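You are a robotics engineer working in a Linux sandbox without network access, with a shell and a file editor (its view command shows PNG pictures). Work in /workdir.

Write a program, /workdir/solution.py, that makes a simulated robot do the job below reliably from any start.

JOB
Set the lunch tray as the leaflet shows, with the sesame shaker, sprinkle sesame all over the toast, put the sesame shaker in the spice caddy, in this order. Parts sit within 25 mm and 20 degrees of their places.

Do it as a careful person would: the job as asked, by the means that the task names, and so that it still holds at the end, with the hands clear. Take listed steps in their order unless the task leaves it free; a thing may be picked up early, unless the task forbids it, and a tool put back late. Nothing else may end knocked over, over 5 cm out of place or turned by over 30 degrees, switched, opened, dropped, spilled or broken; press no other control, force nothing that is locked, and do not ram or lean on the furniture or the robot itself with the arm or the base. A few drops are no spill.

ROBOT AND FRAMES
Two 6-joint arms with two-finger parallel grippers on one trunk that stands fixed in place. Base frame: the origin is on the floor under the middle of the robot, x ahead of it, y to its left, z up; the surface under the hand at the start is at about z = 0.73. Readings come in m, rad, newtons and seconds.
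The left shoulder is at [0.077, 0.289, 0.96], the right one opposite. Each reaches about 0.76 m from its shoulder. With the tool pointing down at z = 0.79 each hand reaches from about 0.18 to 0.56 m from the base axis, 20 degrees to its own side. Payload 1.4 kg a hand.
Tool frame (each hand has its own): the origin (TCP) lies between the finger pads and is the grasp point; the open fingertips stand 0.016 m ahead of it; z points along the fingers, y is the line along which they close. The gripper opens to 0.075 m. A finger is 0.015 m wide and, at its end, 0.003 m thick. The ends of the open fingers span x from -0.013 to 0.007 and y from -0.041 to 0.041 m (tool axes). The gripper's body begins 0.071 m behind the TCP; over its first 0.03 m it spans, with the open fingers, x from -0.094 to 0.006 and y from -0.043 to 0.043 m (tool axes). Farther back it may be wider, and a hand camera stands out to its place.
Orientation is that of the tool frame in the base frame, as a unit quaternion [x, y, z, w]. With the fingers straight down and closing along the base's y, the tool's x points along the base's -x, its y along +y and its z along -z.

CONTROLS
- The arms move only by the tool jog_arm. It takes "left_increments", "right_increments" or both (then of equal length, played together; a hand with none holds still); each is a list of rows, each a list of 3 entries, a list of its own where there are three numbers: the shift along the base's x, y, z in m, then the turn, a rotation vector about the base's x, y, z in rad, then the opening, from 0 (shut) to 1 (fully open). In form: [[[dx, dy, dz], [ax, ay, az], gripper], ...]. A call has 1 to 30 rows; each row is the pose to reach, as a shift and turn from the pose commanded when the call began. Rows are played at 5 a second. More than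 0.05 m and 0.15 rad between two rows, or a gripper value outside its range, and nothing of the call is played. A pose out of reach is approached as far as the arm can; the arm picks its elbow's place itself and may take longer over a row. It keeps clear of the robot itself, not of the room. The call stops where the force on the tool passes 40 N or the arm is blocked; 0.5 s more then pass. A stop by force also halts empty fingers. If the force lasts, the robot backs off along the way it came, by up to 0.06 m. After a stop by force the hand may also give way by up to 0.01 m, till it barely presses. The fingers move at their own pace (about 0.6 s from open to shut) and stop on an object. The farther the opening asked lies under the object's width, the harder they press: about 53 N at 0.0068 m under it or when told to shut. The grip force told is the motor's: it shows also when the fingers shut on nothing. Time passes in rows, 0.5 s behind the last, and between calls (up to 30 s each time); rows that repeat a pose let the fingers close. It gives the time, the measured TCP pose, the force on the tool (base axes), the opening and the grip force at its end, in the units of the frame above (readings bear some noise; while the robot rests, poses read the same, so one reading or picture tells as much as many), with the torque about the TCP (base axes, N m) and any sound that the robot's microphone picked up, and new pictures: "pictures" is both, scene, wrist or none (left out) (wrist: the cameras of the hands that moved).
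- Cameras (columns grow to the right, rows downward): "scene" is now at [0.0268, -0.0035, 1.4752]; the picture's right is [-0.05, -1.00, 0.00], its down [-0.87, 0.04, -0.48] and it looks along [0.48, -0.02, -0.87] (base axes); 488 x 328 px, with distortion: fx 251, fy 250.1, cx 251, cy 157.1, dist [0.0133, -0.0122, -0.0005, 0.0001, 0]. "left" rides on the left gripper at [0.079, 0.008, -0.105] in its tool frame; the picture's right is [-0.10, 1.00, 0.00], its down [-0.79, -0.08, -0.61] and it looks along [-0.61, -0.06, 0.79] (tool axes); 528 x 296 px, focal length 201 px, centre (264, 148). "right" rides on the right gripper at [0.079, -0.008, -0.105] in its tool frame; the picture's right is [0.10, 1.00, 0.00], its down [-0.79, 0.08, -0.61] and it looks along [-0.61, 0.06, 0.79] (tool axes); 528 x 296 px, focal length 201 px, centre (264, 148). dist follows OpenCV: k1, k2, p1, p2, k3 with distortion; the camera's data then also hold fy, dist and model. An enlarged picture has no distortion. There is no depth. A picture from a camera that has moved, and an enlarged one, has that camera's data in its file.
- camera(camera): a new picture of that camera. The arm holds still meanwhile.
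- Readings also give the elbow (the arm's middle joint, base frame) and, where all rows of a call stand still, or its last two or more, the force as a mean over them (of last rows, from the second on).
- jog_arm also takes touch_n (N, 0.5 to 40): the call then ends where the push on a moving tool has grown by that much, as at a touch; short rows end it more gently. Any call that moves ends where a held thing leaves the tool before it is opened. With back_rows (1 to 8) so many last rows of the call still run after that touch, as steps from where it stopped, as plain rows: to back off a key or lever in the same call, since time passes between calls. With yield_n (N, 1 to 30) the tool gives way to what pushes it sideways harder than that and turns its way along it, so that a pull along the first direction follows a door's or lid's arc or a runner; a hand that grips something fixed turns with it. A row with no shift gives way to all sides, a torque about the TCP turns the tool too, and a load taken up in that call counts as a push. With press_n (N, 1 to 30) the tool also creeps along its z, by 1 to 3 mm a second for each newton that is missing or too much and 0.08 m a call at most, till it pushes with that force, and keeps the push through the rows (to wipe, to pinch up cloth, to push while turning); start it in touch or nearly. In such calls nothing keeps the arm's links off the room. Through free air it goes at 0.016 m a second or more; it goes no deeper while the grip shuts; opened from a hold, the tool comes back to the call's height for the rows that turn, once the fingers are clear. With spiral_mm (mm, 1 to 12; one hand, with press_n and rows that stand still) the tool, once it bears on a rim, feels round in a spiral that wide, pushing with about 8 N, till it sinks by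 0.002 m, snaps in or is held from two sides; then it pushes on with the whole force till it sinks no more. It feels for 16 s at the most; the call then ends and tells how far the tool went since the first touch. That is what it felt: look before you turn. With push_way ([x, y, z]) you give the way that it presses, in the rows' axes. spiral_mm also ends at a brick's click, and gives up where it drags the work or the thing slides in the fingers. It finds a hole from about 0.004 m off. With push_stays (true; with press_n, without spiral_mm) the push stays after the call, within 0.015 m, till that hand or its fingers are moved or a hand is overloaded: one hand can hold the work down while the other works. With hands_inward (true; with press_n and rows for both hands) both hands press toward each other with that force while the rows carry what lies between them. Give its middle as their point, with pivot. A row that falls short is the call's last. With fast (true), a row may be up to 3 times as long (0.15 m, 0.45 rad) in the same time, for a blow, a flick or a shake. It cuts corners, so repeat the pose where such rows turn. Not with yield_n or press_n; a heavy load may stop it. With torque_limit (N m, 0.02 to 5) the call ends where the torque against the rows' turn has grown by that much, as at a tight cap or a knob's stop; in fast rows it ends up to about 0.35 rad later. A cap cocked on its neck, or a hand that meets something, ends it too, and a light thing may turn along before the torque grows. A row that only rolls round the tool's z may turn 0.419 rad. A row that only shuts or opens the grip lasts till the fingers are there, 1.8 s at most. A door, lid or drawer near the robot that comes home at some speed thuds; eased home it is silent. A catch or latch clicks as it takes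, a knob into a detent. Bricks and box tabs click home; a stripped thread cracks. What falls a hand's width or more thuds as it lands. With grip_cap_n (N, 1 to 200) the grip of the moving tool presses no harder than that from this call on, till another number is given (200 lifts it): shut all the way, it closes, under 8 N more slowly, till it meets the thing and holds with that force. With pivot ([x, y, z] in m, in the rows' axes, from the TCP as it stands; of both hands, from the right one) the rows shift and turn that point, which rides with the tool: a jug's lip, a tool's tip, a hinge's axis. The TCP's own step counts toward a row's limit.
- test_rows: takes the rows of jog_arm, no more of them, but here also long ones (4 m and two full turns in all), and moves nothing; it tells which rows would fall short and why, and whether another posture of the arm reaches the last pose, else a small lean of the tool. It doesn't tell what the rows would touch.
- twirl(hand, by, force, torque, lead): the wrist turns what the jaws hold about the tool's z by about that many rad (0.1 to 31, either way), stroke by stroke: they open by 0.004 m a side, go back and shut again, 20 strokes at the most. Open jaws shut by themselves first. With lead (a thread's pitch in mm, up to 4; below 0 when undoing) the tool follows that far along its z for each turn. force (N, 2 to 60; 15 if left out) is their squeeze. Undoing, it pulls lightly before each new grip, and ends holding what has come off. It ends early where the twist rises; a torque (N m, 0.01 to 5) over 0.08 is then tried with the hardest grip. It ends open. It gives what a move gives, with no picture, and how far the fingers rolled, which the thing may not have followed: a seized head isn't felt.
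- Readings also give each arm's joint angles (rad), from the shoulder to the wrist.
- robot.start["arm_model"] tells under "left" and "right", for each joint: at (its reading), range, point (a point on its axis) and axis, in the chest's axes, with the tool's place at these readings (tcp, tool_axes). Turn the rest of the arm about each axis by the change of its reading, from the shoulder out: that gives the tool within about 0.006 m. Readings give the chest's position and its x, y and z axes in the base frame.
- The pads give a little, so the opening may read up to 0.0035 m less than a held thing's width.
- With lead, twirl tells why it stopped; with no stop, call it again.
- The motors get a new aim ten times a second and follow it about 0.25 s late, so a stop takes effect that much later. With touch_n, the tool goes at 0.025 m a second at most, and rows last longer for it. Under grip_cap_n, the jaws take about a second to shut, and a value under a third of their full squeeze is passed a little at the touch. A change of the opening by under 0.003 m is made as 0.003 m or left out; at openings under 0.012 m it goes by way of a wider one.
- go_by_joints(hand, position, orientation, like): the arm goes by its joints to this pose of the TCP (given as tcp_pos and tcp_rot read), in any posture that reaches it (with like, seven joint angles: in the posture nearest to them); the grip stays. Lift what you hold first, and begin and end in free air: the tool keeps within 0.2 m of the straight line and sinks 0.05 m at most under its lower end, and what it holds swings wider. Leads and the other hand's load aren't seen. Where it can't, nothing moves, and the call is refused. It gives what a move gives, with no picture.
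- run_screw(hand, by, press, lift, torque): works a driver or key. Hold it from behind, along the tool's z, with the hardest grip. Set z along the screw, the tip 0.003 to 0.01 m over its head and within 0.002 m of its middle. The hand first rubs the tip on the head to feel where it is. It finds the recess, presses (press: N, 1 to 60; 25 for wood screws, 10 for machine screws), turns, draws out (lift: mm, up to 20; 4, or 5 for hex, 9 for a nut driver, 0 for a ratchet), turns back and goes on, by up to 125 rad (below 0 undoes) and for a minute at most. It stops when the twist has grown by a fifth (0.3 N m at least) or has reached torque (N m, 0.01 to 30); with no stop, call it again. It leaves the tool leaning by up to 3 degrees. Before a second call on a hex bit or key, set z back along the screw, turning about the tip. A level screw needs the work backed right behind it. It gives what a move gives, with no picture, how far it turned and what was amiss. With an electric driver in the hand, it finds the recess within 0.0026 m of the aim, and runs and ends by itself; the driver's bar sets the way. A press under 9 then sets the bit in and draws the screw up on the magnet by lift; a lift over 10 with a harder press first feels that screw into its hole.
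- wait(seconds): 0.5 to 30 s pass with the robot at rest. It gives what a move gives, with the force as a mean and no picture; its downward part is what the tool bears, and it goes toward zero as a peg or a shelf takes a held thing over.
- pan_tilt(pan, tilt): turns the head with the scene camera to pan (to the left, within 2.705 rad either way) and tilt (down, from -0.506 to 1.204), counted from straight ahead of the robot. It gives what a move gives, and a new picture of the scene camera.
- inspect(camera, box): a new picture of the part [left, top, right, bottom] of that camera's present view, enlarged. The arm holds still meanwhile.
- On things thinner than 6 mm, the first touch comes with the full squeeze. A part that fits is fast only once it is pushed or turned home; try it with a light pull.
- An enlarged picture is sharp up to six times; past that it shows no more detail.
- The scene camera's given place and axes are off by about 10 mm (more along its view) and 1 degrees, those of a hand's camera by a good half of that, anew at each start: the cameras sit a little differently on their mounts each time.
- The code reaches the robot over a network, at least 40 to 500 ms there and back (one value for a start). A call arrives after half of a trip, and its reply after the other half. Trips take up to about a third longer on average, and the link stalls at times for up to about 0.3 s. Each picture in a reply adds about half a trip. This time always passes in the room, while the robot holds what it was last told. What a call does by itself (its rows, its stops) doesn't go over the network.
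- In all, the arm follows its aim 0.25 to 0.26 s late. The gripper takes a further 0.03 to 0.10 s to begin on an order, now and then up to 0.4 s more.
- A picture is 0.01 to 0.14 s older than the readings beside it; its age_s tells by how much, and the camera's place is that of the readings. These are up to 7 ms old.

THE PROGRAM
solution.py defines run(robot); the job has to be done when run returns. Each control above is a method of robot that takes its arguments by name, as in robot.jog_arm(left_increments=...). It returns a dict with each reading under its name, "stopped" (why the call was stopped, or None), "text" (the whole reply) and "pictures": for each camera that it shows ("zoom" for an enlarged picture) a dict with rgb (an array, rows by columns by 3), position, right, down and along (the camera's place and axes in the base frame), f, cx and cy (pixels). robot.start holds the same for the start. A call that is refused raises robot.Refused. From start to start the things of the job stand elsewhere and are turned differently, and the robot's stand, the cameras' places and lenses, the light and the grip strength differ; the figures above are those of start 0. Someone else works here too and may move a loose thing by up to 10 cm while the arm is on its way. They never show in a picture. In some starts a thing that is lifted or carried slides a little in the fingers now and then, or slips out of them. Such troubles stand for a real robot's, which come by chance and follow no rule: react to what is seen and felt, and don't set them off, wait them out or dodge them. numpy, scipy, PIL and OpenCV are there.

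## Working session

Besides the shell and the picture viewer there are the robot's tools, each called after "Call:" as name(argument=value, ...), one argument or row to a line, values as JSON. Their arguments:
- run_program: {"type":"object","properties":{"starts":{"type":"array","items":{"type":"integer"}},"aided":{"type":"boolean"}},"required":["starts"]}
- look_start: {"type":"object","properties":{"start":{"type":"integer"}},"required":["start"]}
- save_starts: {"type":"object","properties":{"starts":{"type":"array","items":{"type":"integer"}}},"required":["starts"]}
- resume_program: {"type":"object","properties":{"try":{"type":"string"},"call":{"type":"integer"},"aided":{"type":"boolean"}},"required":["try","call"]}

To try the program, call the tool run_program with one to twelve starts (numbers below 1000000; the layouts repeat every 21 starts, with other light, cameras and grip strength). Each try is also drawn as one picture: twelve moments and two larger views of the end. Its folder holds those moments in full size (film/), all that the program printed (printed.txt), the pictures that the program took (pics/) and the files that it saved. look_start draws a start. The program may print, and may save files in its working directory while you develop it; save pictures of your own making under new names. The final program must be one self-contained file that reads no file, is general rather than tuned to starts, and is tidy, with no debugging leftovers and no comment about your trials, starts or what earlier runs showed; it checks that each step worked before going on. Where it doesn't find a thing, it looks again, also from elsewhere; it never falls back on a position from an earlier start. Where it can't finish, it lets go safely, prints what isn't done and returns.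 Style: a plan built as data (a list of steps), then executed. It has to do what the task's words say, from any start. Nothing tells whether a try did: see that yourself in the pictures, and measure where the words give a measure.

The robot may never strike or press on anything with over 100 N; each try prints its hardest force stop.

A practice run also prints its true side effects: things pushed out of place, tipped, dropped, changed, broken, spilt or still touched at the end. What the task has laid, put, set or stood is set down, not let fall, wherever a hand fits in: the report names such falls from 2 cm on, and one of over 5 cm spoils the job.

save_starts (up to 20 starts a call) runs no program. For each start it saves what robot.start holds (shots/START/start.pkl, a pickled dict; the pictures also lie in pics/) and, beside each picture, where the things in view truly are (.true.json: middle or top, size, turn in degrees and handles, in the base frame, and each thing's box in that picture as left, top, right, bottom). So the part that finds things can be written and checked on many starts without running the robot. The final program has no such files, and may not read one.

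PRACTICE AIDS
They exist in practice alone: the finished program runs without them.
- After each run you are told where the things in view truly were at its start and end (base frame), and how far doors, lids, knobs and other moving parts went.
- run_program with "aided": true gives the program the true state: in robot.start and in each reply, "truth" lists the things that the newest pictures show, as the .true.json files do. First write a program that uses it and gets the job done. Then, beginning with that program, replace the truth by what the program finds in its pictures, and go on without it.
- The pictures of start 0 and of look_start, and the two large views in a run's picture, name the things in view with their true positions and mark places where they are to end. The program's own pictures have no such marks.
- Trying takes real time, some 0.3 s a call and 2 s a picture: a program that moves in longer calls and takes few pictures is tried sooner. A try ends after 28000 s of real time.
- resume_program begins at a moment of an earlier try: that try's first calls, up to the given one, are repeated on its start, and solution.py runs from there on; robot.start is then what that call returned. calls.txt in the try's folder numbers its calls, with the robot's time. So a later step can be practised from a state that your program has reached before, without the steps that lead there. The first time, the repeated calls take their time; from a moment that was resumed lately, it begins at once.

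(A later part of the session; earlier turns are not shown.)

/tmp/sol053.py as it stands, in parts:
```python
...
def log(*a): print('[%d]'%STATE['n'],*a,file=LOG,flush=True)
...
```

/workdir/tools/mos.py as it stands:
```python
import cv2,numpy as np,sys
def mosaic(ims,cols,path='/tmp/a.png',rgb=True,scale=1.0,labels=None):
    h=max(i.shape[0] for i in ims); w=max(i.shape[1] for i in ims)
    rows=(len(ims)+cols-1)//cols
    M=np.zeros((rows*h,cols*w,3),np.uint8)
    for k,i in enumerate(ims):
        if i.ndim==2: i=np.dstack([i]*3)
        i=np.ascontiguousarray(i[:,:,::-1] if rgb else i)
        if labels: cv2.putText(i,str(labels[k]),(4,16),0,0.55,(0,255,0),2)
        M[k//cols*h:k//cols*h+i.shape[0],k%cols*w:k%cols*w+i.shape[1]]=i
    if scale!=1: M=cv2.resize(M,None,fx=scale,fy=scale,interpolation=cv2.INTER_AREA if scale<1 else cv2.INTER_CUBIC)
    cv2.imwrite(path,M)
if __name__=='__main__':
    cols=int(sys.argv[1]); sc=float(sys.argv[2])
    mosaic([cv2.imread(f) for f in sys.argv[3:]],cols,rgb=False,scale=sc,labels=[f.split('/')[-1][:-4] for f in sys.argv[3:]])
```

Call:
run_program(
  starts=[210,211,212,213,214,215,216,217,218,219,220,221],
)

```text
start 210: the program ran to its end; ended at 896 s after 455 calls; force stops 0; side effects: none; picture: runs/084_start210/film.png
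truly, at the start (base frame, m): lunch tray middle [0.417, -0.001, 0.738], turned -80.0 degrees; toast plate middle [0.366, 0.338, 0.74], turned -78.0 degrees; goulash bowl middle [0.3, -0.295, 0.758], turned -89.0 degrees; sprout salad dish middle [0.428, -0.292, 0.747], turned -99.0 degrees; small milk pack middle [0.253, -0.449, 0.766], turned -90.0 degrees; mandarin middle [0.439, -0.428, 0.75], turned 102.0 degrees; grape jelly cup middle [0.451, -0.569, 0.747], turned -43.0 degrees; school spoon middle [0.532, -0.384, 0.746], turned -102.0 degrees; drinking straw middle [0.583, -0.26, 0.797], turned -108.0 degrees; sesame shaker middle [0.607, 0.265, 0.773], turned 20.0 degrees; honey toast middle [0.367, 0.338, 0.743]; caddy top [0.589, 0.389, 0.735], turned -86.0 degrees; spoon rest middle [0.533, -0.377, 0.736], turned -102.0 degrees
truly, at the end (base frame, m): lunch tray middle [0.417, -0.001, 0.738], turned -80.0 degrees; toast plate middle [0.375, 0.059, 0.744], turned -50.0 degrees; goulash bowl middle [0.408, -0.107, 0.762], turned -96.0 degrees; sprout salad dish middle [0.501, -0.015, 0.751], turned -107.0 degrees; small milk pack middle [0.525, -0.121, 0.77], turned -81.0 degrees; mandarin middle [0.49, 0.144, 0.754], turned 96.0 degrees; grape jelly cup middle [0.503, 0.072, 0.751], turned -33.0 degrees; school spoon middle [0.328, -0.106, 0.738], turned -80.0 degrees; sesame shaker middle [0.592, 0.389, 0.778], turned 91.0 degrees; honey toast middle [0.374, 0.06, 0.747]; caddy top [0.589, 0.389, 0.735], turned -86.0 degrees

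start 211: the program ran to its end; ended at 912 s after 427 calls; force stops 0; side effects: none; picture: runs/084_start211/film.png
truly, at the start (base frame, m): lunch tray middle [0.356, 0.016, 0.738], turned 91.0 degrees; toast plate middle [0.295, 0.332, 0.74], turned -84.0 degrees; goulash bowl middle [0.277, -0.272, 0.758], turned 10.0 degrees; sprout salad dish middle [0.424, -0.232, 0.747], turned -94.0 degrees; small milk pack middle [0.283, -0.538, 0.766], turned -42.0 degrees; mandarin middle [0.266, -0.457, 0.75], turned 178.0 degrees; grape jelly cup middle [0.625, -0.389, 0.747], turned 27.0 degrees; school spoon middle [0.463, -0.371, 0.746], turned -95.0 degrees; drinking straw middle [0.603, -0.226, 0.797], turned -68.0 degrees; sesame shaker middle [0.517, 0.245, 0.773], turned -145.0 degrees; honey toast middle [0.296, 0.332, 0.743]; caddy top [0.478, 0.384, 0.735], turned -67.0 degrees; spoon rest middle [0.463, -0.364, 0.736], turned -95.0 degrees; straw holder middle [0.603, -0.226, 0.747], turned -68.0 degrees; spice caddy middle [0.478, 0.384, 0.741], turned -67.0 degrees
truly, at the end (base frame, m): lunch tray middle [0.356, 0.016, 0.738], turned 91.0 degrees; toast plate middle [0.324, 0.088, 0.744], turned -91.0 degrees; goulash bowl middle [0.331, -0.09, 0.762], turned 9.0 degrees; sprout salad dish middle [0.44, -0.009, 0.751], turned -93.0 degrees; small milk pack middle [0.447, -0.117, 0.77], turned 1.0 degrees; mandarin middle [0.452, 0.149, 0.754], turned -180.0 degrees; grape jelly cup middle [0.454, 0.081, 0.751], turned 60.0 degrees; school spoon middle [0.252, -0.073, 0.738], turned -89.0 degrees; sesame shaker middle [0.482, 0.386, 0.778], turned -135.0 degrees; honey toast middle [0.325, 0.086, 0.747]; caddy top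 [0.478, 0.384, 0.735], turned -67.0 degrees

start 212: the program ran to its end; ended at 1233 s after 566 calls; force stops 0; side effects: none; picture: runs/084_start212/film.png
truly, at the start (base frame, m): lunch tray middle [0.376, -0.103, 0.738], turned -92.0 degrees; toast plate middle [0.321, 0.273, 0.74], turned -90.0 degrees; goulash bowl middle [0.268, -0.386, 0.758], turned -12.0 degrees; sprout salad dish middle [0.404, -0.391, 0.747], turned -92.0 degrees; small milk pack middle [0.406, -0.497, 0.766], turned -64.0 degrees; mandarin middle [0.375, -0.59, 0.75], turned -21.0 degrees; grape jelly cup middle [0.59, -0.416, 0.747], turned 43.0 degrees; school spoon middle [0.503, -0.443, 0.746], turned -100.0 degrees; drinking straw middle [0.579, -0.337, 0.797], turned -78.0 degrees; sesame shaker middle [0.527, 0.173, 0.773], turned 4.0 degrees; honey toast middle [0.321, 0.273, 0.743]; caddy top [0.538, 0.283, 0.735], turned -99.0 degrees; spoon rest middle [0.504, -0.435, 0.736], turned -100.0 degrees; straw holder middle [0.579, -0.337, 0.747], turned -78.0 degrees
truly, at the end (base frame, m): lunch tray middle [0.376, -0.103, 0.738], turned -92.0 degrees; toast plate middle [0.348, -0.032, 0.744], turned -92.0 degrees; goulash bowl middle [0.348, -0.208, 0.762], turned -11.0 degrees; sprout salad dish middle [0.454, -0.131, 0.751], turned -91.0 degrees; small milk pack middle [0.461, -0.241, 0.77], turned -92.0 degrees; mandarin middle [0.476, 0.031, 0.754], turned -96.0 degrees; grape jelly cup middle [0.477, -0.042, 0.751], turned 56.0 degrees; school spoon middle [0.267, -0.185, 0.738], turned -91.0 degrees; drinking straw middle [0.46, -0.24, 0.799], turned -46.0 degrees; sesame shaker middle [0.534, 0.284, 0.778], turned -144.0 degrees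; honey toast middle [0.348, -0.033, 0.747]; caddy top [0.538, 0.283, 0.735], turned -99.0 degrees
Trouble: the milk isn't where it was
Slip: the mandarin slipped out of the fingers
Slip: the spoon slipped out of the fingers

start 213: the program ran to its end; ended at 852 s after 469 calls; force stops 0; side effects: none; picture: runs/084_start213/film.png
truly, at the start (base frame, m): lunch tray middle [0.423, 0.075, 0.738], turned -5.0 degrees; toast plate middle [0.352, 0.397, 0.74], turned -77.0 degrees; goulash bowl middle [0.309, -0.256, 0.758], turned -57.0 degrees; sprout salad dish middle [0.478, -0.189, 0.747], turned -101.0 degrees; small milk pack middle [0.619, -0.283, 0.766], turned -35.0 degrees; mandarin middle [0.467, -0.295, 0.75], turned 15.0 degrees; grape jelly cup middle [0.491, -0.495, 0.747], turned -176.0 degrees; school spoon middle [0.543, -0.364, 0.746], turned -89.0 degrees; drinking straw middle [0.575, -0.201, 0.797], turned -86.0 degrees; sesame shaker middle [0.528, 0.283, 0.773], turned -30.0 degrees; honey toast middle [0.352, 0.396, 0.743]; caddy top [0.586, 0.422, 0.735], turned -84.0 degrees; spoon rest middle [0.543, -0.356, 0.736], turned -89.0 degrees
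truly, at the end (base frame, m): lunch tray middle [0.423, 0.075, 0.738], turned -5.0 degrees; toast plate middle [0.498, 0.099, 0.744], turned -60.0 degrees; goulash bowl middle [0.318, 0.109, 0.762], turned -60.0 degrees; sprout salad dish middle [0.391, -0.003, 0.751], turned -103.0 degrees; small milk pack middle [0.282, -0.003, 0.77], turned -6.0 degrees; mandarin middle [0.549, -0.025, 0.754], turned 10.0 degrees; grape jelly cup middle [0.474, -0.029, 0.751], turned 179.0 degrees; school spoon middle [0.342, 0.187, 0.738], turned 176.0 degrees; sesame shaker middle [0.588, 0.423, 0.778], turned -32.0 degrees; honey toast middle [0.505, 0.101, 0.747]; caddy top [0.586, 0.422, 0.735], turned -84.0 degrees

start 214: the program ran to its end; ended at 885 s after 474 calls; force stops 0; side effects: none; picture: runs/084_start214/film.png
truly, at the start (base frame, m): lunch tray middle [0.389, -0.055, 0.738], turned -88.0 degrees; toast plate middle [0.355, 0.279, 0.74], turned -99.0 degrees; goulash bowl middle [0.324, -0.332, 0.758], turned -69.0 degrees; sprout salad dish middle [0.461, -0.328, 0.747], turned -88.0 degrees; small milk pack middle [0.447, -0.452, 0.766], turned 172.0 degrees; mandarin middle [0.352, -0.597, 0.75], turned 27.0 degrees; grape jelly cup middle [0.609, -0.509, 0.747], turned -65.0 degrees; school spoon middle [0.528, -0.474, 0.746], turned -100.0 degrees; drinking straw middle [0.546, -0.314, 0.797], turned -84.0 degrees; sesame shaker middle [0.599, 0.219, 0.773], turned 116.0 degrees; honey toast middle [0.356, 0.279, 0.743]; caddy top [0.605, 0.329, 0.735], turned -66.0 degrees; straw holder middle [0.545, -0.314, 0.747], turned -84.0 degrees; spoon rest middle [0.529, -0.466, 0.736], turned -100.0 degrees; school lunch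 leaflet middle [0.708, -0.086, 0.863], turned -88.0 degrees
truly, at the end (base frame, m): lunch tray middle [0.389, -0.055, 0.738], turned -88.0 degrees; toast plate middle [0.356, 0.016, 0.744], turned -97.0 degrees; goulash bowl middle [0.363, -0.177, 0.762], turned -64.0 degrees; sprout salad dish middle [0.472, -0.077, 0.751], turned -86.0 degrees; small milk pack middle [0.483, -0.186, 0.77], turned -177.0 degrees; mandarin middle [0.481, 0.08, 0.754], turned 43.0 degrees; grape jelly cup middle [0.487, 0.01, 0.751], turned -67.0 degrees; school spoon middle [0.283, -0.148, 0.738], turned -87.0 degrees; drinking straw middle [0.482, -0.185, 0.799], turned -87.0 degrees; sesame shaker middle [0.61, 0.33, 0.778], turned 116.0 degrees; honey toast middle [0.357, 0.015, 0.747]; caddy top [0.605, 0.329, 0.735], turned -66.0 degrees

start 215: the program ran to its end; ended at 2287 s after 1024 calls; force stops 0; side effects: ln plate on the floor; ln bowl on the floor; ln toast on the floor; ln bowl was dropped, not set down; ln plate was dropped, not set down; picture: runs/084_start215/film.png
truly, at the start (base frame, m): lunch tray middle [0.289, 0.044, 0.738], turned -89.0 degrees; toast plate middle [0.257, 0.406, 0.74], turned -82.0 degrees; goulash bowl middle [0.229, -0.494, 0.758], turned 50.0 degrees; sprout salad dish middle [0.348, -0.239, 0.747], turned -93.0 degrees; small milk pack middle [0.34, -0.366, 0.766], turned -95.0 degrees; mandarin middle [0.237, -0.237, 0.75], turned 108.0 degrees; grape jelly cup middle [0.607, -0.288, 0.747], turned -149.0 degrees; school spoon middle [0.47, -0.318, 0.746], turned -97.0 degrees; drinking straw middle [0.5, -0.074, 0.797], turned -80.0 degrees; sesame shaker middle [0.518, 0.268, 0.773],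 turned -99.0 degrees; honey toast middle [0.257, 0.405, 0.743]; caddy top [0.448, 0.423, 0.735], turned -123.0 degrees; straw holder middle [0.499, -0.074, 0.747], turned -80.0 degrees; spoon rest middle [0.471, -0.311, 0.736], turned -97.0 degrees; school lunch leaflet middle [0.674, 0.002, 0.863], turned -90.0 degrees; spice caddy middle [0.448, 0.423, 0.741], turned -123.0 degrees
truly, at the end (base frame, m): lunch tray middle [0.321, 0.012, 0.738], turned -89.0 degrees; toast plate middle [0.26, -1.009, 0.019], turned 175.0 degrees; sprout salad dish middle [0.4, -0.015, 0.751], turned -98.0 degrees; small milk pack middle [0.414, -0.12, 0.77], turned -90.0 degrees; mandarin middle [0.417, 0.149, 0.754], turned 64.0 degrees; grape jelly cup middle [0.419, 0.078, 0.751], turned -103.0 degrees; school spoon middle [0.214, -0.074, 0.738], turned -88.0 degrees; sesame shaker middle [0.449, 0.425, 0.778], turned -102.0 degrees; honey toast middle [0.231, -0.917, 0.009]; caddy top [0.448, 0.423, 0.735], turned -123.0 degrees
Slip: the plate slipped out of the fingers
Trouble: a move was refused: row 1 steps farther than a row can; nothing moved
Trouble: the plate isn't found
Trouble: the plate isn't found
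Trouble: the plate isn't found
Trouble: the plate isn't found
Trouble: the plate isn't found
Trouble: the plate isn't found
Trouble: the left arm was stopped: stopped in row 6 (left hand): the held thing left the tool; the commanded pose is now the measured one
Trouble: the right arm can't reach a pose
Trouble: the left arm can't reach a pose
Trouble: the salad isn't where it was
Trouble: the tray isn't where it was
Trouble: a move was refused: row 1 steps farther than a row can; nothing moved
Trouble: no place to look from
Trouble: the plate isn't found
Slip: the bowl slipped out of the fingers
Trouble: a move was refused: row 1 steps farther than a row can; nothing moved
Trouble: no place to look from
Trouble: the toast isn't found
Not done: set_thing plate, tray
Not done: set_thing bowl, tray
Not done: set_thing salad, tray
Not done: sprinkle shaker, toast

start 216: the program ran to its end; ended at 1640 s after 823 calls; force stops 0; side effects: none; picture: runs/084_start216/film.png
truly, at the start (base frame, m): lunch tray middle [0.475, 0.045, 0.738], turned -90.0 degrees; toast plate middle [0.403, 0.38, 0.74], turned -99.0 degrees; goulash bowl middle [0.396, -0.274, 0.758], turned 89.0 degrees; sprout salad dish middle [0.793, -0.199, 0.747], turned 0.0 degrees; small milk pack middle [0.525, -0.205, 0.766], turned -145.0 degrees; mandarin middle [0.473, -0.498, 0.75], turned 37.0 degrees; grape jelly cup middle [0.506, -0.41, 0.747], turned -27.0 degrees; school spoon middle [0.676, -0.273, 0.746], turned -100.0 degrees; drinking straw middle [0.606, -0.209, 0.797], turned -72.0 degrees; sesame shaker middle [0.582, 0.293, 0.773], turned -123.0 degrees; honey toast middle [0.403, 0.379, 0.743]; caddy top [0.668, 0.432, 0.735], turned -93.0 degrees
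truly, at the end (base frame, m): lunch tray middle [0.475, 0.045, 0.738], turned -90.0 degrees; toast plate middle [0.443, 0.118, 0.744], turned -122.0 degrees; goulash bowl middle [0.451, -0.061, 0.762], turned 92.0 degrees; sprout salad dish middle [0.558, 0.02, 0.751], turned -47.0 degrees; small milk pack middle [0.561, -0.087, 0.77], turned -179.0 degrees; mandarin middle [0.57, 0.184, 0.754], turned 47.0 degrees; grape jelly cup middle [0.576, 0.108, 0.751], turned -5.0 degrees; school spoon middle [0.37, -0.043, 0.738], turned -90.0 degrees; drinking straw middle [0.562, -0.087, 0.799], turned -57.0 degrees; sesame shaker middle [0.669, 0.43, 0.778], turned -121.0 degrees; honey toast middle [0.442, 0.117, 0.747]; caddy top [0.668, 0.432, 0.735], turned -93.0 degrees
Trouble: no way to carry the jelly
Slip: the jelly slipped out of the fingers
Trouble: the jelly isn't where it was
Trouble: no way to carry the jelly
Trouble: no way to carry the jelly

start 217: the program ran to its end; ended at 1167 s after 538 calls; force stops 0; side effects: none; picture: runs/084_start217/film.png
truly, at the start (base frame, m): lunch tray middle [0.376, 0.003, 0.738], turned -88.0 degrees; toast plate middle [0.294, 0.336, 0.74], turned -88.0 degrees; goulash bowl middle [0.253, -0.275, 0.758], turned -15.0 degrees; sprout salad dish middle [0.67, -0.306, 0.747], turned -99.0 degrees; small milk pack middle [0.612, -0.432, 0.766], turned 90.0 degrees; mandarin middle [0.327, -0.424, 0.75], turned 113.0 degrees; grape jelly cup middle [0.241, -0.476, 0.747], turned 150.0 degrees; school spoon middle [0.446, -0.392, 0.746], turned -122.0 degrees; drinking straw middle [0.419, -0.258, 0.797], turned -61.0 degrees; sesame shaker middle [0.523, 0.277, 0.773], turned 83.0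 degrees; honey toast middle [0.294, 0.335, 0.743]; caddy top [0.474, 0.404, 0.735], turned -106.0 degrees; straw holder middle [0.419, -0.258, 0.747], turned -61.0 degrees; spoon rest middle [0.45, -0.385, 0.736], turned -122.0 degrees; spice caddy middle [0.474, 0.404, 0.741], turned -106.0 degrees; school lunch leaflet middle [0.724, 0.024, 0.863], turned -94.0 degrees
truly, at the end (base frame, m): lunch tray middle [0.376, 0.003, 0.738], turned -88.0 degrees; toast plate middle [0.346, 0.074, 0.744], turned -94.0 degrees; goulash bowl middle [0.354, -0.102, 0.762], turned -17.0 degrees; sprout salad dish middle [0.454, -0.02, 0.751], turned -107.0 degrees; small milk pack middle [0.468, -0.129, 0.77], turned 92.0 degrees; mandarin middle [0.469, 0.138, 0.754], turned 114.0 degrees; grape jelly cup middle [0.476, 0.069, 0.751], turned -179.0 degrees; school spoon middle [0.274, -0.086, 0.738], turned -88.0 degrees; drinking straw middle [0.468, -0.129, 0.799], turned -74.0 degrees; sesame shaker middle [0.473, 0.405, 0.778], turned 165.0 degrees; honey toast middle [0.344, 0.074, 0.747]; caddy top [0.474, 0.404, 0.735], turned -106.0 degrees

start 218: the program ran to its end; ended at 879 s after 470 calls; force stops 0; side effects: none; picture: runs/084_start218/film.png
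truly, at the start (base frame, m): lunch tray middle [0.376, -0.029, 0.738], turned -90.0 degrees; toast plate middle [0.374, 0.319, 0.74], turned -90.0 degrees; goulash bowl middle [0.274, -0.315, 0.758], turned 119.0 degrees; sprout salad dish middle [0.443, -0.308, 0.747], turned -70.0 degrees; small milk pack middle [0.317, -0.443, 0.766], turned 17.0 degrees; mandarin middle [0.439, -0.431, 0.75], turned -156.0 degrees; grape jelly cup middle [0.661, -0.493, 0.747], turned 67.0 degrees; school spoon middle [0.546, -0.355, 0.746], turned -95.0 degrees; drinking straw middle [0.653, -0.323, 0.797], turned -56.0 degrees; sesame shaker middle [0.521, 0.218, 0.773], turned -3.0 degrees; honey toast middle [0.374, 0.319, 0.743]; caddy top [0.575, 0.357, 0.735], turned -82.0 degrees; spoon rest middle [0.547, -0.347, 0.736], turned -95.0 degrees
truly, at the end (base frame, m): lunch tray middle [0.376, -0.029, 0.738], turned -90.0 degrees; toast plate middle [0.347, 0.042, 0.744], turned -110.0 degrees; goulash bowl middle [0.349, -0.136, 0.762], turned 121.0 degrees; sprout salad dish middle [0.458, -0.053, 0.751], turned -73.0 degrees; small milk pack middle [0.465, -0.165, 0.77], turned -1.0 degrees; mandarin middle [0.474, 0.101, 0.754], turned -158.0 degrees; grape jelly cup middle [0.476, 0.03, 0.751], turned 112.0 degrees; school spoon middle [0.272, -0.116, 0.738], turned -90.0 degrees; sesame shaker middle [0.58, 0.362, 0.778], turned 95.0 degrees; honey toast middle [0.348, 0.041, 0.747]; caddy top [0.575, 0.357, 0.735], turned -82.0 degrees

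start 219: the program ran to its end; ended at 1229 s after 606 calls; force stops 0; side effects: none; picture: runs/084_start219/film.png
truly, at the start (base frame, m): lunch tray middle [0.355, -0.095, 0.738], turned -91.0 degrees; toast plate middle [0.301, 0.212, 0.74], turned -88.0 degrees; goulash bowl middle [0.268, -0.389, 0.758], turned -90.0 degrees; sprout salad dish middle [0.402, -0.372, 0.747], turned -11.0 degrees; small milk pack middle [0.463, -0.634, 0.766], turned -149.0 degrees; mandarin middle [0.317, -0.506, 0.75], turned -51.0 degrees; grape jelly cup middle [0.357, -0.597, 0.747], turned -10.0 degrees; school spoon middle [0.519, -0.406, 0.746], turned -70.0 degrees; drinking straw middle [0.569, -0.215, 0.797], turned -86.0 degrees; sesame shaker middle [0.54, 0.014, 0.773], turned 71.0 degrees; honey toast middle [0.302, 0.211, 0.743]; caddy top [0.487, 0.194, 0.735], turned -71.0 degrees; spice caddy middle [0.487, 0.194, 0.741], turned -71.0 degrees; straw holder middle [0.569, -0.215, 0.747], turned -86.0 degrees
truly, at the end (base frame, m): lunch tray middle [0.355, -0.095, 0.738], turned -91.0 degrees; toast plate middle [0.328, -0.022, 0.744], turned -90.0 degrees; goulash bowl middle [0.331, -0.198, 0.762], turned -87.0 degrees; sprout salad dish middle [0.439, -0.12, 0.751], turned -13.0 degrees; small milk pack middle [0.443, -0.23, 0.77], turned -90.0 degrees; mandarin middle [0.455, 0.036, 0.754], turned -21.0 degrees; grape jelly cup middle [0.451, -0.035, 0.751], turned -11.0 degrees; school spoon middle [0.249, -0.18, 0.738], turned -91.0 degrees; drinking straw middle [0.442, -0.23, 0.799], turned -75.0 degrees; sesame shaker middle [0.487, 0.192, 0.778], turned 52.0 degrees; honey toast middle [0.33, -0.02, 0.747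]; caddy top [0.487, 0.194, 0.735], turned -71.0 degrees
Slip: the mandarin slipped out of the fingers

start 220: the program ran to its end; ended at 937 s after 491 calls; force stops 0; side effects: none; picture: runs/084_start220/film.png
truly, at the start (base frame, m): lunch tray middle [0.421, 0.058, 0.738], turned -90.0 degrees; toast plate middle [0.42, 0.446, 0.74], turned -114.0 degrees; goulash bowl middle [0.326, -0.239, 0.758], turned 7.0 degrees; sprout salad dish middle [0.471, -0.203, 0.747], turned -93.0 degrees; small milk pack middle [0.442, -0.342, 0.766], turned 179.0 degrees; mandarin middle [0.361, -0.463, 0.75], turned -116.0 degrees; grape jelly cup middle [0.34, -0.362, 0.747], turned -172.0 degrees; school spoon middle [0.617, -0.34, 0.746], turned -110.0 degrees; drinking straw middle [0.607, -0.132, 0.797], turned -89.0 degrees; sesame shaker middle [0.622, 0.209, 0.773], turned 111.0 degrees; honey toast middle [0.42, 0.445, 0.743]; caddy top [0.635, 0.34, 0.735], turned 111.0 degrees; straw holder middle [0.607, -0.132, 0.747], turned -89.0 degrees
truly, at the end (base frame, m): lunch tray middle [0.421, 0.058, 0.738], turned -90.0 degrees; toast plate middle [0.39, 0.128, 0.744], turned -113.0 degrees; goulash bowl middle [0.398, -0.045, 0.762], turned 6.0 degrees; sprout salad dish middle [0.502, 0.033, 0.751], turned -91.0 degrees; small milk pack middle [0.511, -0.073, 0.77], turned -180.0 degrees; mandarin middle [0.516, 0.199, 0.754], turned -100.0 degrees; grape jelly cup middle [0.522, 0.122, 0.751], turned 160.0 degrees; school spoon middle [0.315, -0.029, 0.738], turned -89.0 degrees; sesame shaker middle [0.638, 0.34, 0.778], turned 162.0 degrees; honey toast middle [0.39, 0.126, 0.747]; caddy top [0.635, 0.34, 0.735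], turned 111.0 degrees

start 221: the program ran to its end; ended at 1259 s after 571 calls; force stops 0; side effects: none; picture: runs/084_start221/film.png
truly, at the start (base frame, m): lunch tray middle [0.414, 0.049, 0.738], turned 178.0 degrees; toast plate middle [0.345, 0.337, 0.74], turned -91.0 degrees; goulash bowl middle [0.31, -0.241, 0.758], turned -109.0 degrees; sprout salad dish middle [0.462, -0.186, 0.747], turned -165.0 degrees; small milk pack middle [0.736, -0.316, 0.766], turned 174.0 degrees; mandarin middle [0.436, -0.348, 0.75], turned -52.0 degrees; grape jelly cup middle [0.357, -0.489, 0.747], turned -91.0 degrees; school spoon middle [0.588, -0.308, 0.746], turned -97.0 degrees; drinking straw middle [0.567, -0.172, 0.797], turned -89.0 degrees; sesame shaker middle [0.502, 0.29, 0.773], turned 179.0 degrees; honey toast middle [0.345, 0.336, 0.743]; caddy top [0.604, 0.408, 0.735], turned 151.0 degrees; spoon rest middle [0.589, -0.3, 0.736], turned -97.0 degrees
truly, at the end (base frame, m): lunch tray middle [0.414, 0.049, 0.738], turned 178.0 degrees; toast plate middle [0.49, 0.069, 0.744], turned -82.0 degrees; goulash bowl middle [0.31, 0.079, 0.762], turned -113.0 degrees; sprout salad dish middle [0.387, -0.029, 0.751], turned -169.0 degrees; small milk pack middle [0.279, -0.039, 0.77], turned -91.0 degrees; mandarin middle [0.545, -0.052, 0.754], turned -68.0 degrees; grape jelly cup middle [0.471, -0.052, 0.751], turned -93.0 degrees; school spoon middle [0.327, 0.158, 0.738], turned 178.0 degrees; drinking straw middle [0.278, -0.039, 0.799], turned -77.0 degrees; sesame shaker middle [0.605, 0.411, 0.778], turned -103.0 degrees; honey toast middle [0.489, 0.068, 0.747]; caddy top [0.604, 0.408, 0.735], turned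 151.0 degrees
Trouble: the salad isn't where it was
Trouble: the tray isn't where it was
```

```bash
cd /workdir; sed -n 36,110p runs/084_start215/calls.txt | tr '\n' ';' | sed 's/jog_arm/j/g; s/ s / /g'; echo; ls runs/084_start215/pics | grep png | sed -n 20,60p | tr '\n' ' '; python3 tools/mos.py 4 0.85 $(ls runs/084_start215/pics/*.png | grep -E "_(left|right)" | sed -n 9,24p)
```

```text
36 101.9 camera;37 103.8 j;38 106.0 j;39 109.1 j;40 111.2 j;41 113.0 j;42 113.3 camera;43 115.4 j;44 115.7 camera;45 117.7 j;46 123.5 j;47 123.9 camera;48 125.7 j;49 127.4 j;50 129.0 j;51 129.4 camera;52 131.9 j;53 134.0 j;54 135.4 j;55 137.7 j;56 143.8 j;57 150.2 j;58 150.6 inspect;59 151.1 inspect;60 151.6 inspect;61 152.1 inspect;62 152.5 inspect;63 153.1 inspect;64 158.7 j;65 163.0 j;66 163.3 camera;67 166.0 j;68 167.7 j;69 169.4 j;70 169.7 camera;71 171.6 j;72 173.8 j;73 175.5 j;74 177.1 j;75 179.7 j;76 181.8 j;77 183.6 j;78 184.0 camera;79 186.2 j;80 186.6 camera;81 188.5 j;82 193.8 j;83 199.4 j;84 199.8 camera;85 201.7 j;86 203.3 j;87 203.6 camera;88 206.1 j;89 207.8 j;90 209.4 j;91 211.5 j;92 212.9 j;93 215.3 j;94 219.4 j;95 223.8 j;96 224.2 inspect;97 224.7 inspect;98 225.2 inspect;99 225.7 inspect;100 226.2 inspect;101 226.8 inspect;102 232.6 j;103 236.9 j;104 237.2 camera;105 240.0 j;106 241.7 j;107 243.3 j;108 243.7 camera;109 245.5 j;110 247.2 j;
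048_left.png 056_left.png 059_left.png 063_left.png 067_left.png 076_zoom.png 077_zoom.png 078_zoom.png 080_zoom.png 081_zoom.png 082_zoom.png 086_right.png 090_right.png 1002_right.png 1005_right.png 1007_right.png 1009_right.png 100_right.png 1016_zoom.png 1017_zoom.png 1018_zoom.png 1019_zoom.png 1020_zoom.png 1021_zoom.png 1023_right.png 1024_right.png 1027_left.png 1028_left.png 102_right.png 1032_right.png 1033_right.png 1038_left.png 1039_left.png 1043_right.png 1044_right.png 1048_left.png 1049_left.png 1051_zoom.png 1052_zoom.png 1053_zoom.png 1054_zoom.png 
```

View /tmp/a.png

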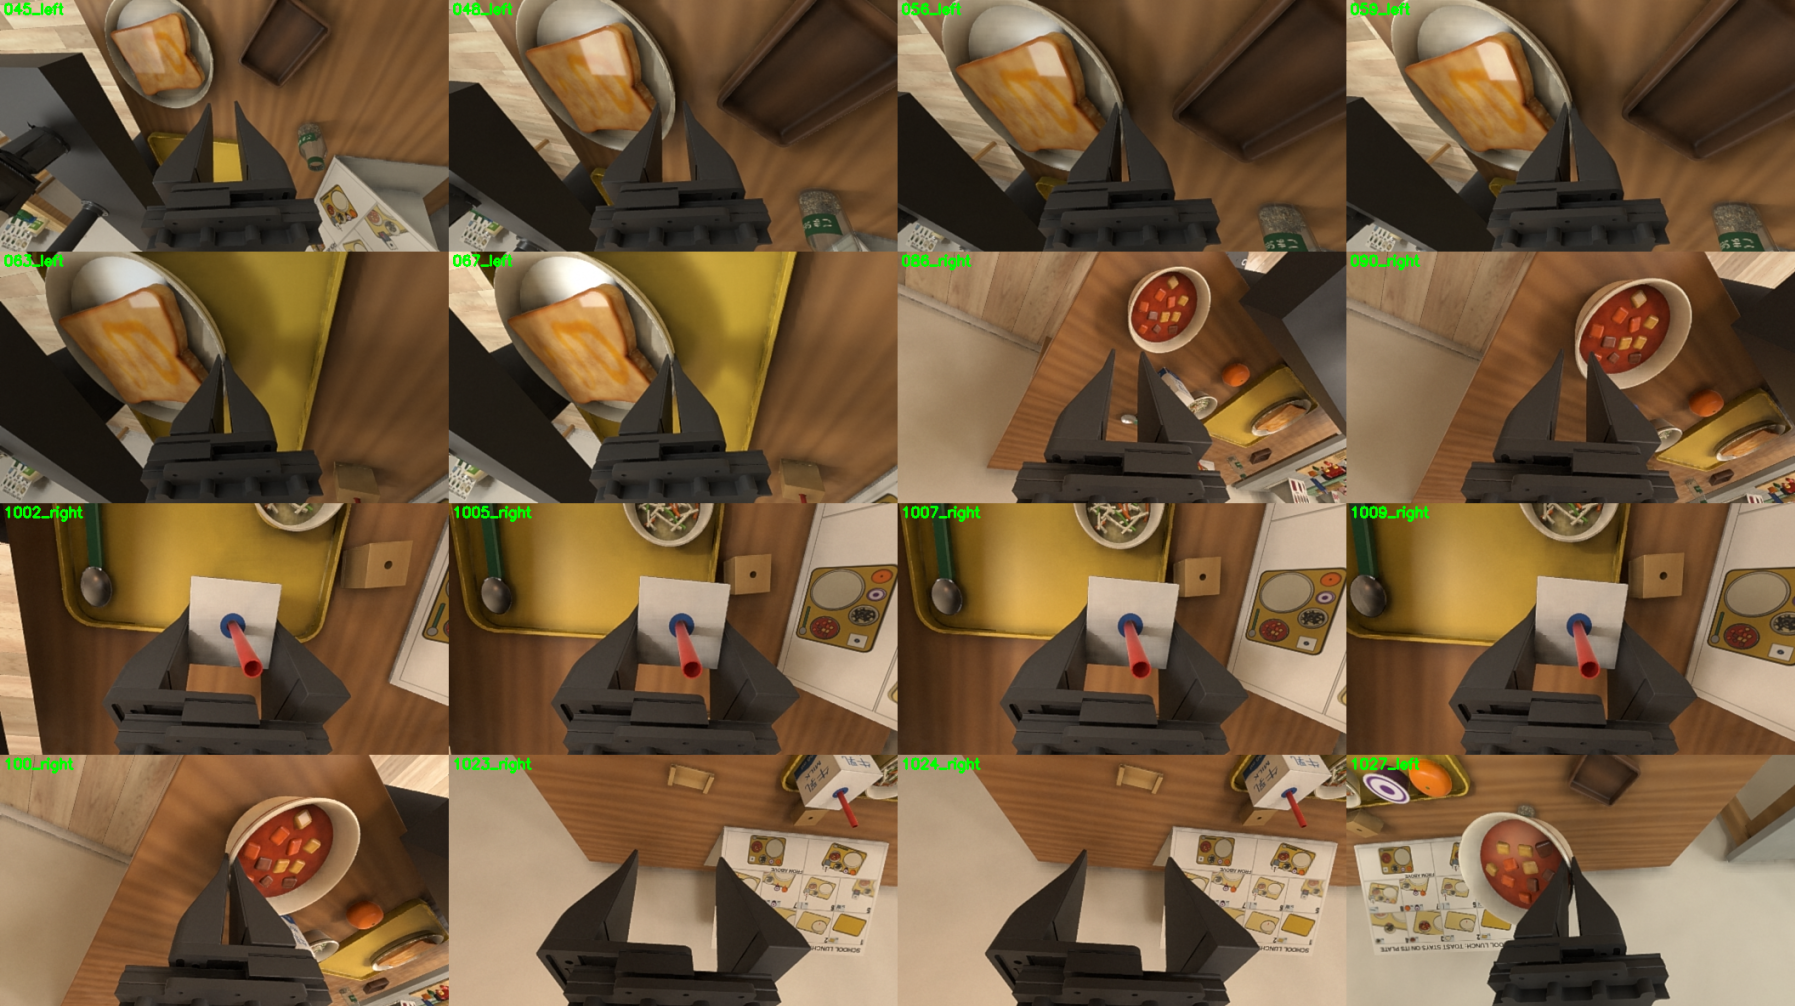

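View /workdir/runs/084_start215/film.png

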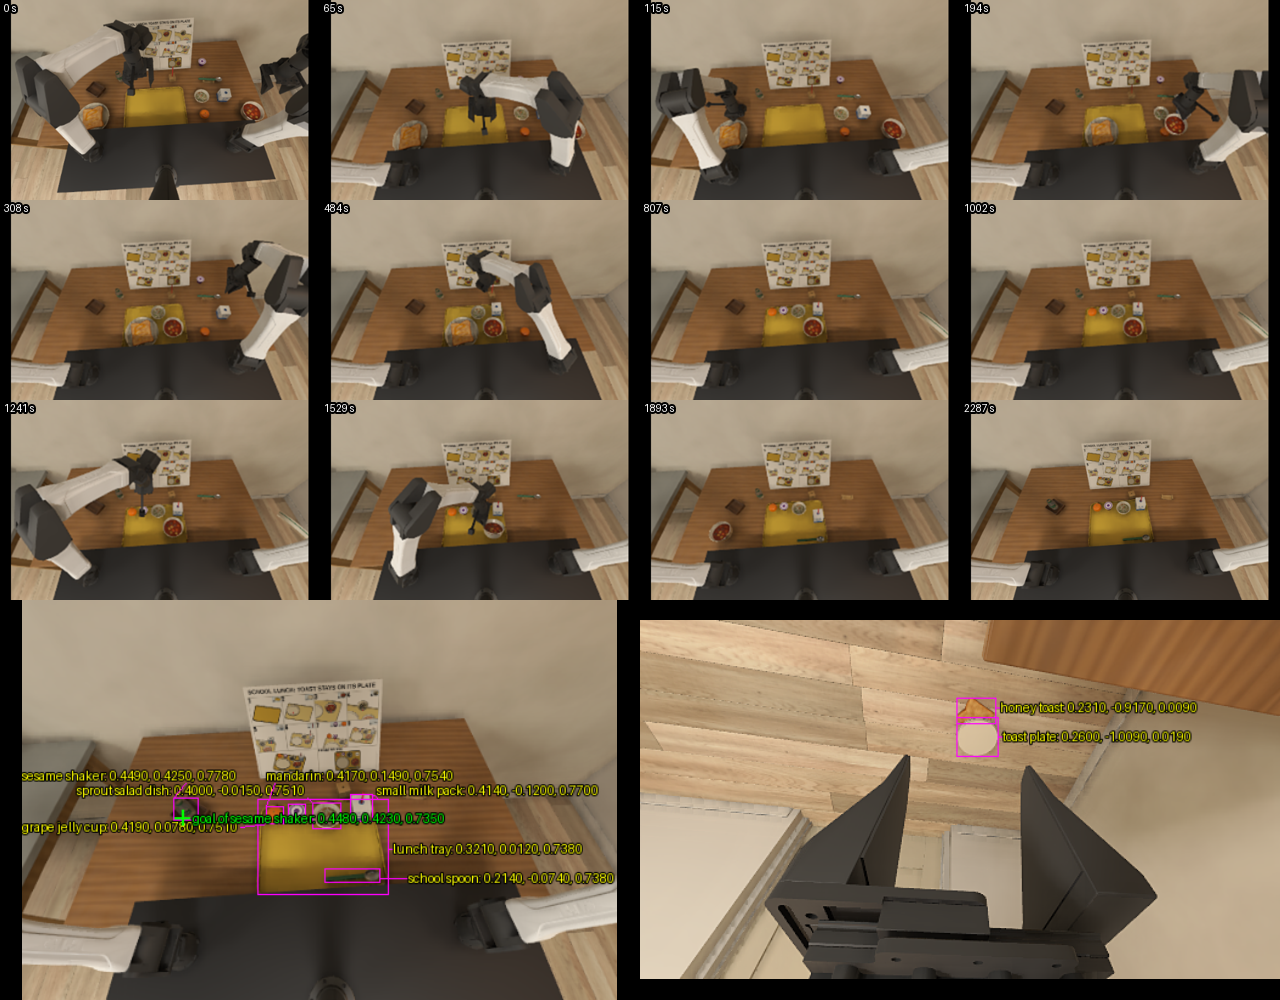

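```bash
cd /workdir; python3 - <<'E'
import re,glob,collections
W=collections.defaultdict(list)
for f in glob.glob('runs/0[5-7]?_start*/log.txt'):
    name=None
    for l in open(f):
        m=re.search(r'TAKE (\w+)',l)
        if m: name=m[1]
        m=re.search(r'fingers 0.000 width ([\d.]+) grip ([\d.]+)',l)
        if m and name in('plate','bowl','salad','tray'): W[name].append((float(m[1])*1000,float(m[2])))
for k,v in W.items():
    print(k,sorted(collections.Counter(round(w,1) for w,g in v).items()), 'grip',min(g for w,g in v),max(g for w,g in v))
    print('   low',sorted(v)[:8])
E
grep -h -i "left the tool" runs/0[5-7]?_start*/log.txt | cut -c1-150 | awk '{$1="";print}' | sed 's/row [0-9]*/row/g' | sort | uniq -c | sort -n | tail -4; grep -h -E "slipped" runs/0[5-7]?_start*/printed.txt | sort | uniq -c
ls runs/084_start215/pics | grep png | sort -n | awk -F_ '$1>330 && $1<470' | grep -v zoom | tr '\n' ' '
python3 tools/mos.py 5 0.7 $(ls runs/084_start215/pics | grep png | sort -n | awk -F_ '$1>355 && $1<520' | grep -v zoom | head -25 | sed 's#^#runs/084_start215/pics/#'); cp /tmp/a.png /tmp/b.png
python3 - <<'E'
import cv2,glob,sys
sys.path.insert(0,'/workdir/tools'); from mos import mosaic
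S=[s for s in range(210,222) if s!=215]
ims=[cv2.imread(f'/workdir/runs/084_start{s}/film.png')[600:1000,20:620] for s in S]
mosaic(ims,3,rgb=False,labels=S)
E
```

```text
plate [(2.3, 13), (2.4, 24), (2.5, 5), (2.6, 5), (2.8, 1), (3.0, 1), (3.2, 2), (3.4, 2), (3.5, 4), (3.6, 9), (3.7, 2), (3.8, 6), (3.9, 6), (4.0, 11), (4.1, 6), (4.2, 4), (4.3, 12), (4.4, 2), (4.5, 2), (4.6, 3)] grip 49.5 60.5
   low [(2.3, 50.6), (2.3, 50.8), (2.3, 51.0), (2.3, 51.0), (2.3, 51.3), (2.3, 51.7), (2.3, 52.4), (2.3, 55.4)]
bowl [(2.7, 2), (2.9, 1), (3.0, 4), (3.1, 2), (3.2, 3), (3.3, 1), (3.4, 3), (3.5, 2), (3.6, 4), (3.7, 3), (3.8, 5), (3.9, 4), (4.0, 2), (4.1, 5), (4.2, 10), (4.3, 13), (4.4, 5), (4.5, 7), (4.6, 4), (4.7, 1), (4.8, 1)] grip 49.4 60.2
   low [(2.7, 55.9), (2.7, 56.4), (2.9, 56.1), (3.0, 50.9), (3.0, 51.8), (3.0, 53.7), (3.0, 59.9), (3.1, 51.4)]
salad [(2.5, 1), (2.8, 3), (3.1, 2), (3.2, 6), (3.3, 2), (3.4, 8), (3.5, 1), (3.6, 10), (3.7, 6), (3.8, 8), (3.9, 11), (4.0, 10), (4.1, 3), (4.2, 1), (4.3, 5), (4.8, 2)] grip 49.6 60.3
   low [(2.5, 55.1), (2.8, 50.0), (2.8, 54.1), (2.8, 54.9), (3.1, 53.7), (3.1, 54.7), (3.2, 49.7), (3.2, 50.9)]
tray [(4.4, 2), (4.9, 1), (5.0, 1)] grip 58.8 59.4
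   low [(4.4, 58.8), (4.4, 58.9), (4.8999999999999995, 59.4), (5.0, 59.0)]
      2  TROUBLE the right arm was stopped: stopped in row (right hand): the held thing left the tool; the commanded pose is now the measured one
      5  ! jog_arm stopped in row (left hand): the held thing left the tool; the commanded pose is now the measured one stopped in row (left hand):
      9  ! jog_arm stopped in row (right hand): the held thing left the tool; the commanded pose is now the measured one stopped in row (right hand
     10  ! jog_arm stopped in row (right hand): the held thing left the tool; the commanded pose is now the measured one stopped in row (right ha
      2 Slip: the bowl slipped out of the fingers
      1 Slip: the fallen jelly slipped out of the fingers
      2 Slip: the jelly slipped out of the fingers
     10 Slip: the mandarin slipped out of the fingers
      5 Slip: the milk slipped out of the fingers
      4 Slip: the plate slipped out of the fingers
      3 Slip: the salad slipped out of the fingers
      2 Slip: the shaker slipped out of the fingers
      4 Slip: the spoon slipped out of the fingers
      2 Slip: the straw slipped out of the fingers
331_right.png 334_right.png 338_right.png 340_right.png 356_right.png 358_right.png 368_right.png 373_right.png 377_right.png 379_right.png 395_right.png 397_right.png 405_right.png 408_right.png 410_right.png 417_right.png 418_right.png 421_left.png 422_left.png 427_right.png 428_right.png 433_left.png 434_left.png 438_right.png 439_right.png 443_left.png 444_left.png 453_right.png 454_right.png 457_left.png 458_left.png 463_right.png 464_right.png 469_left.png 
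```

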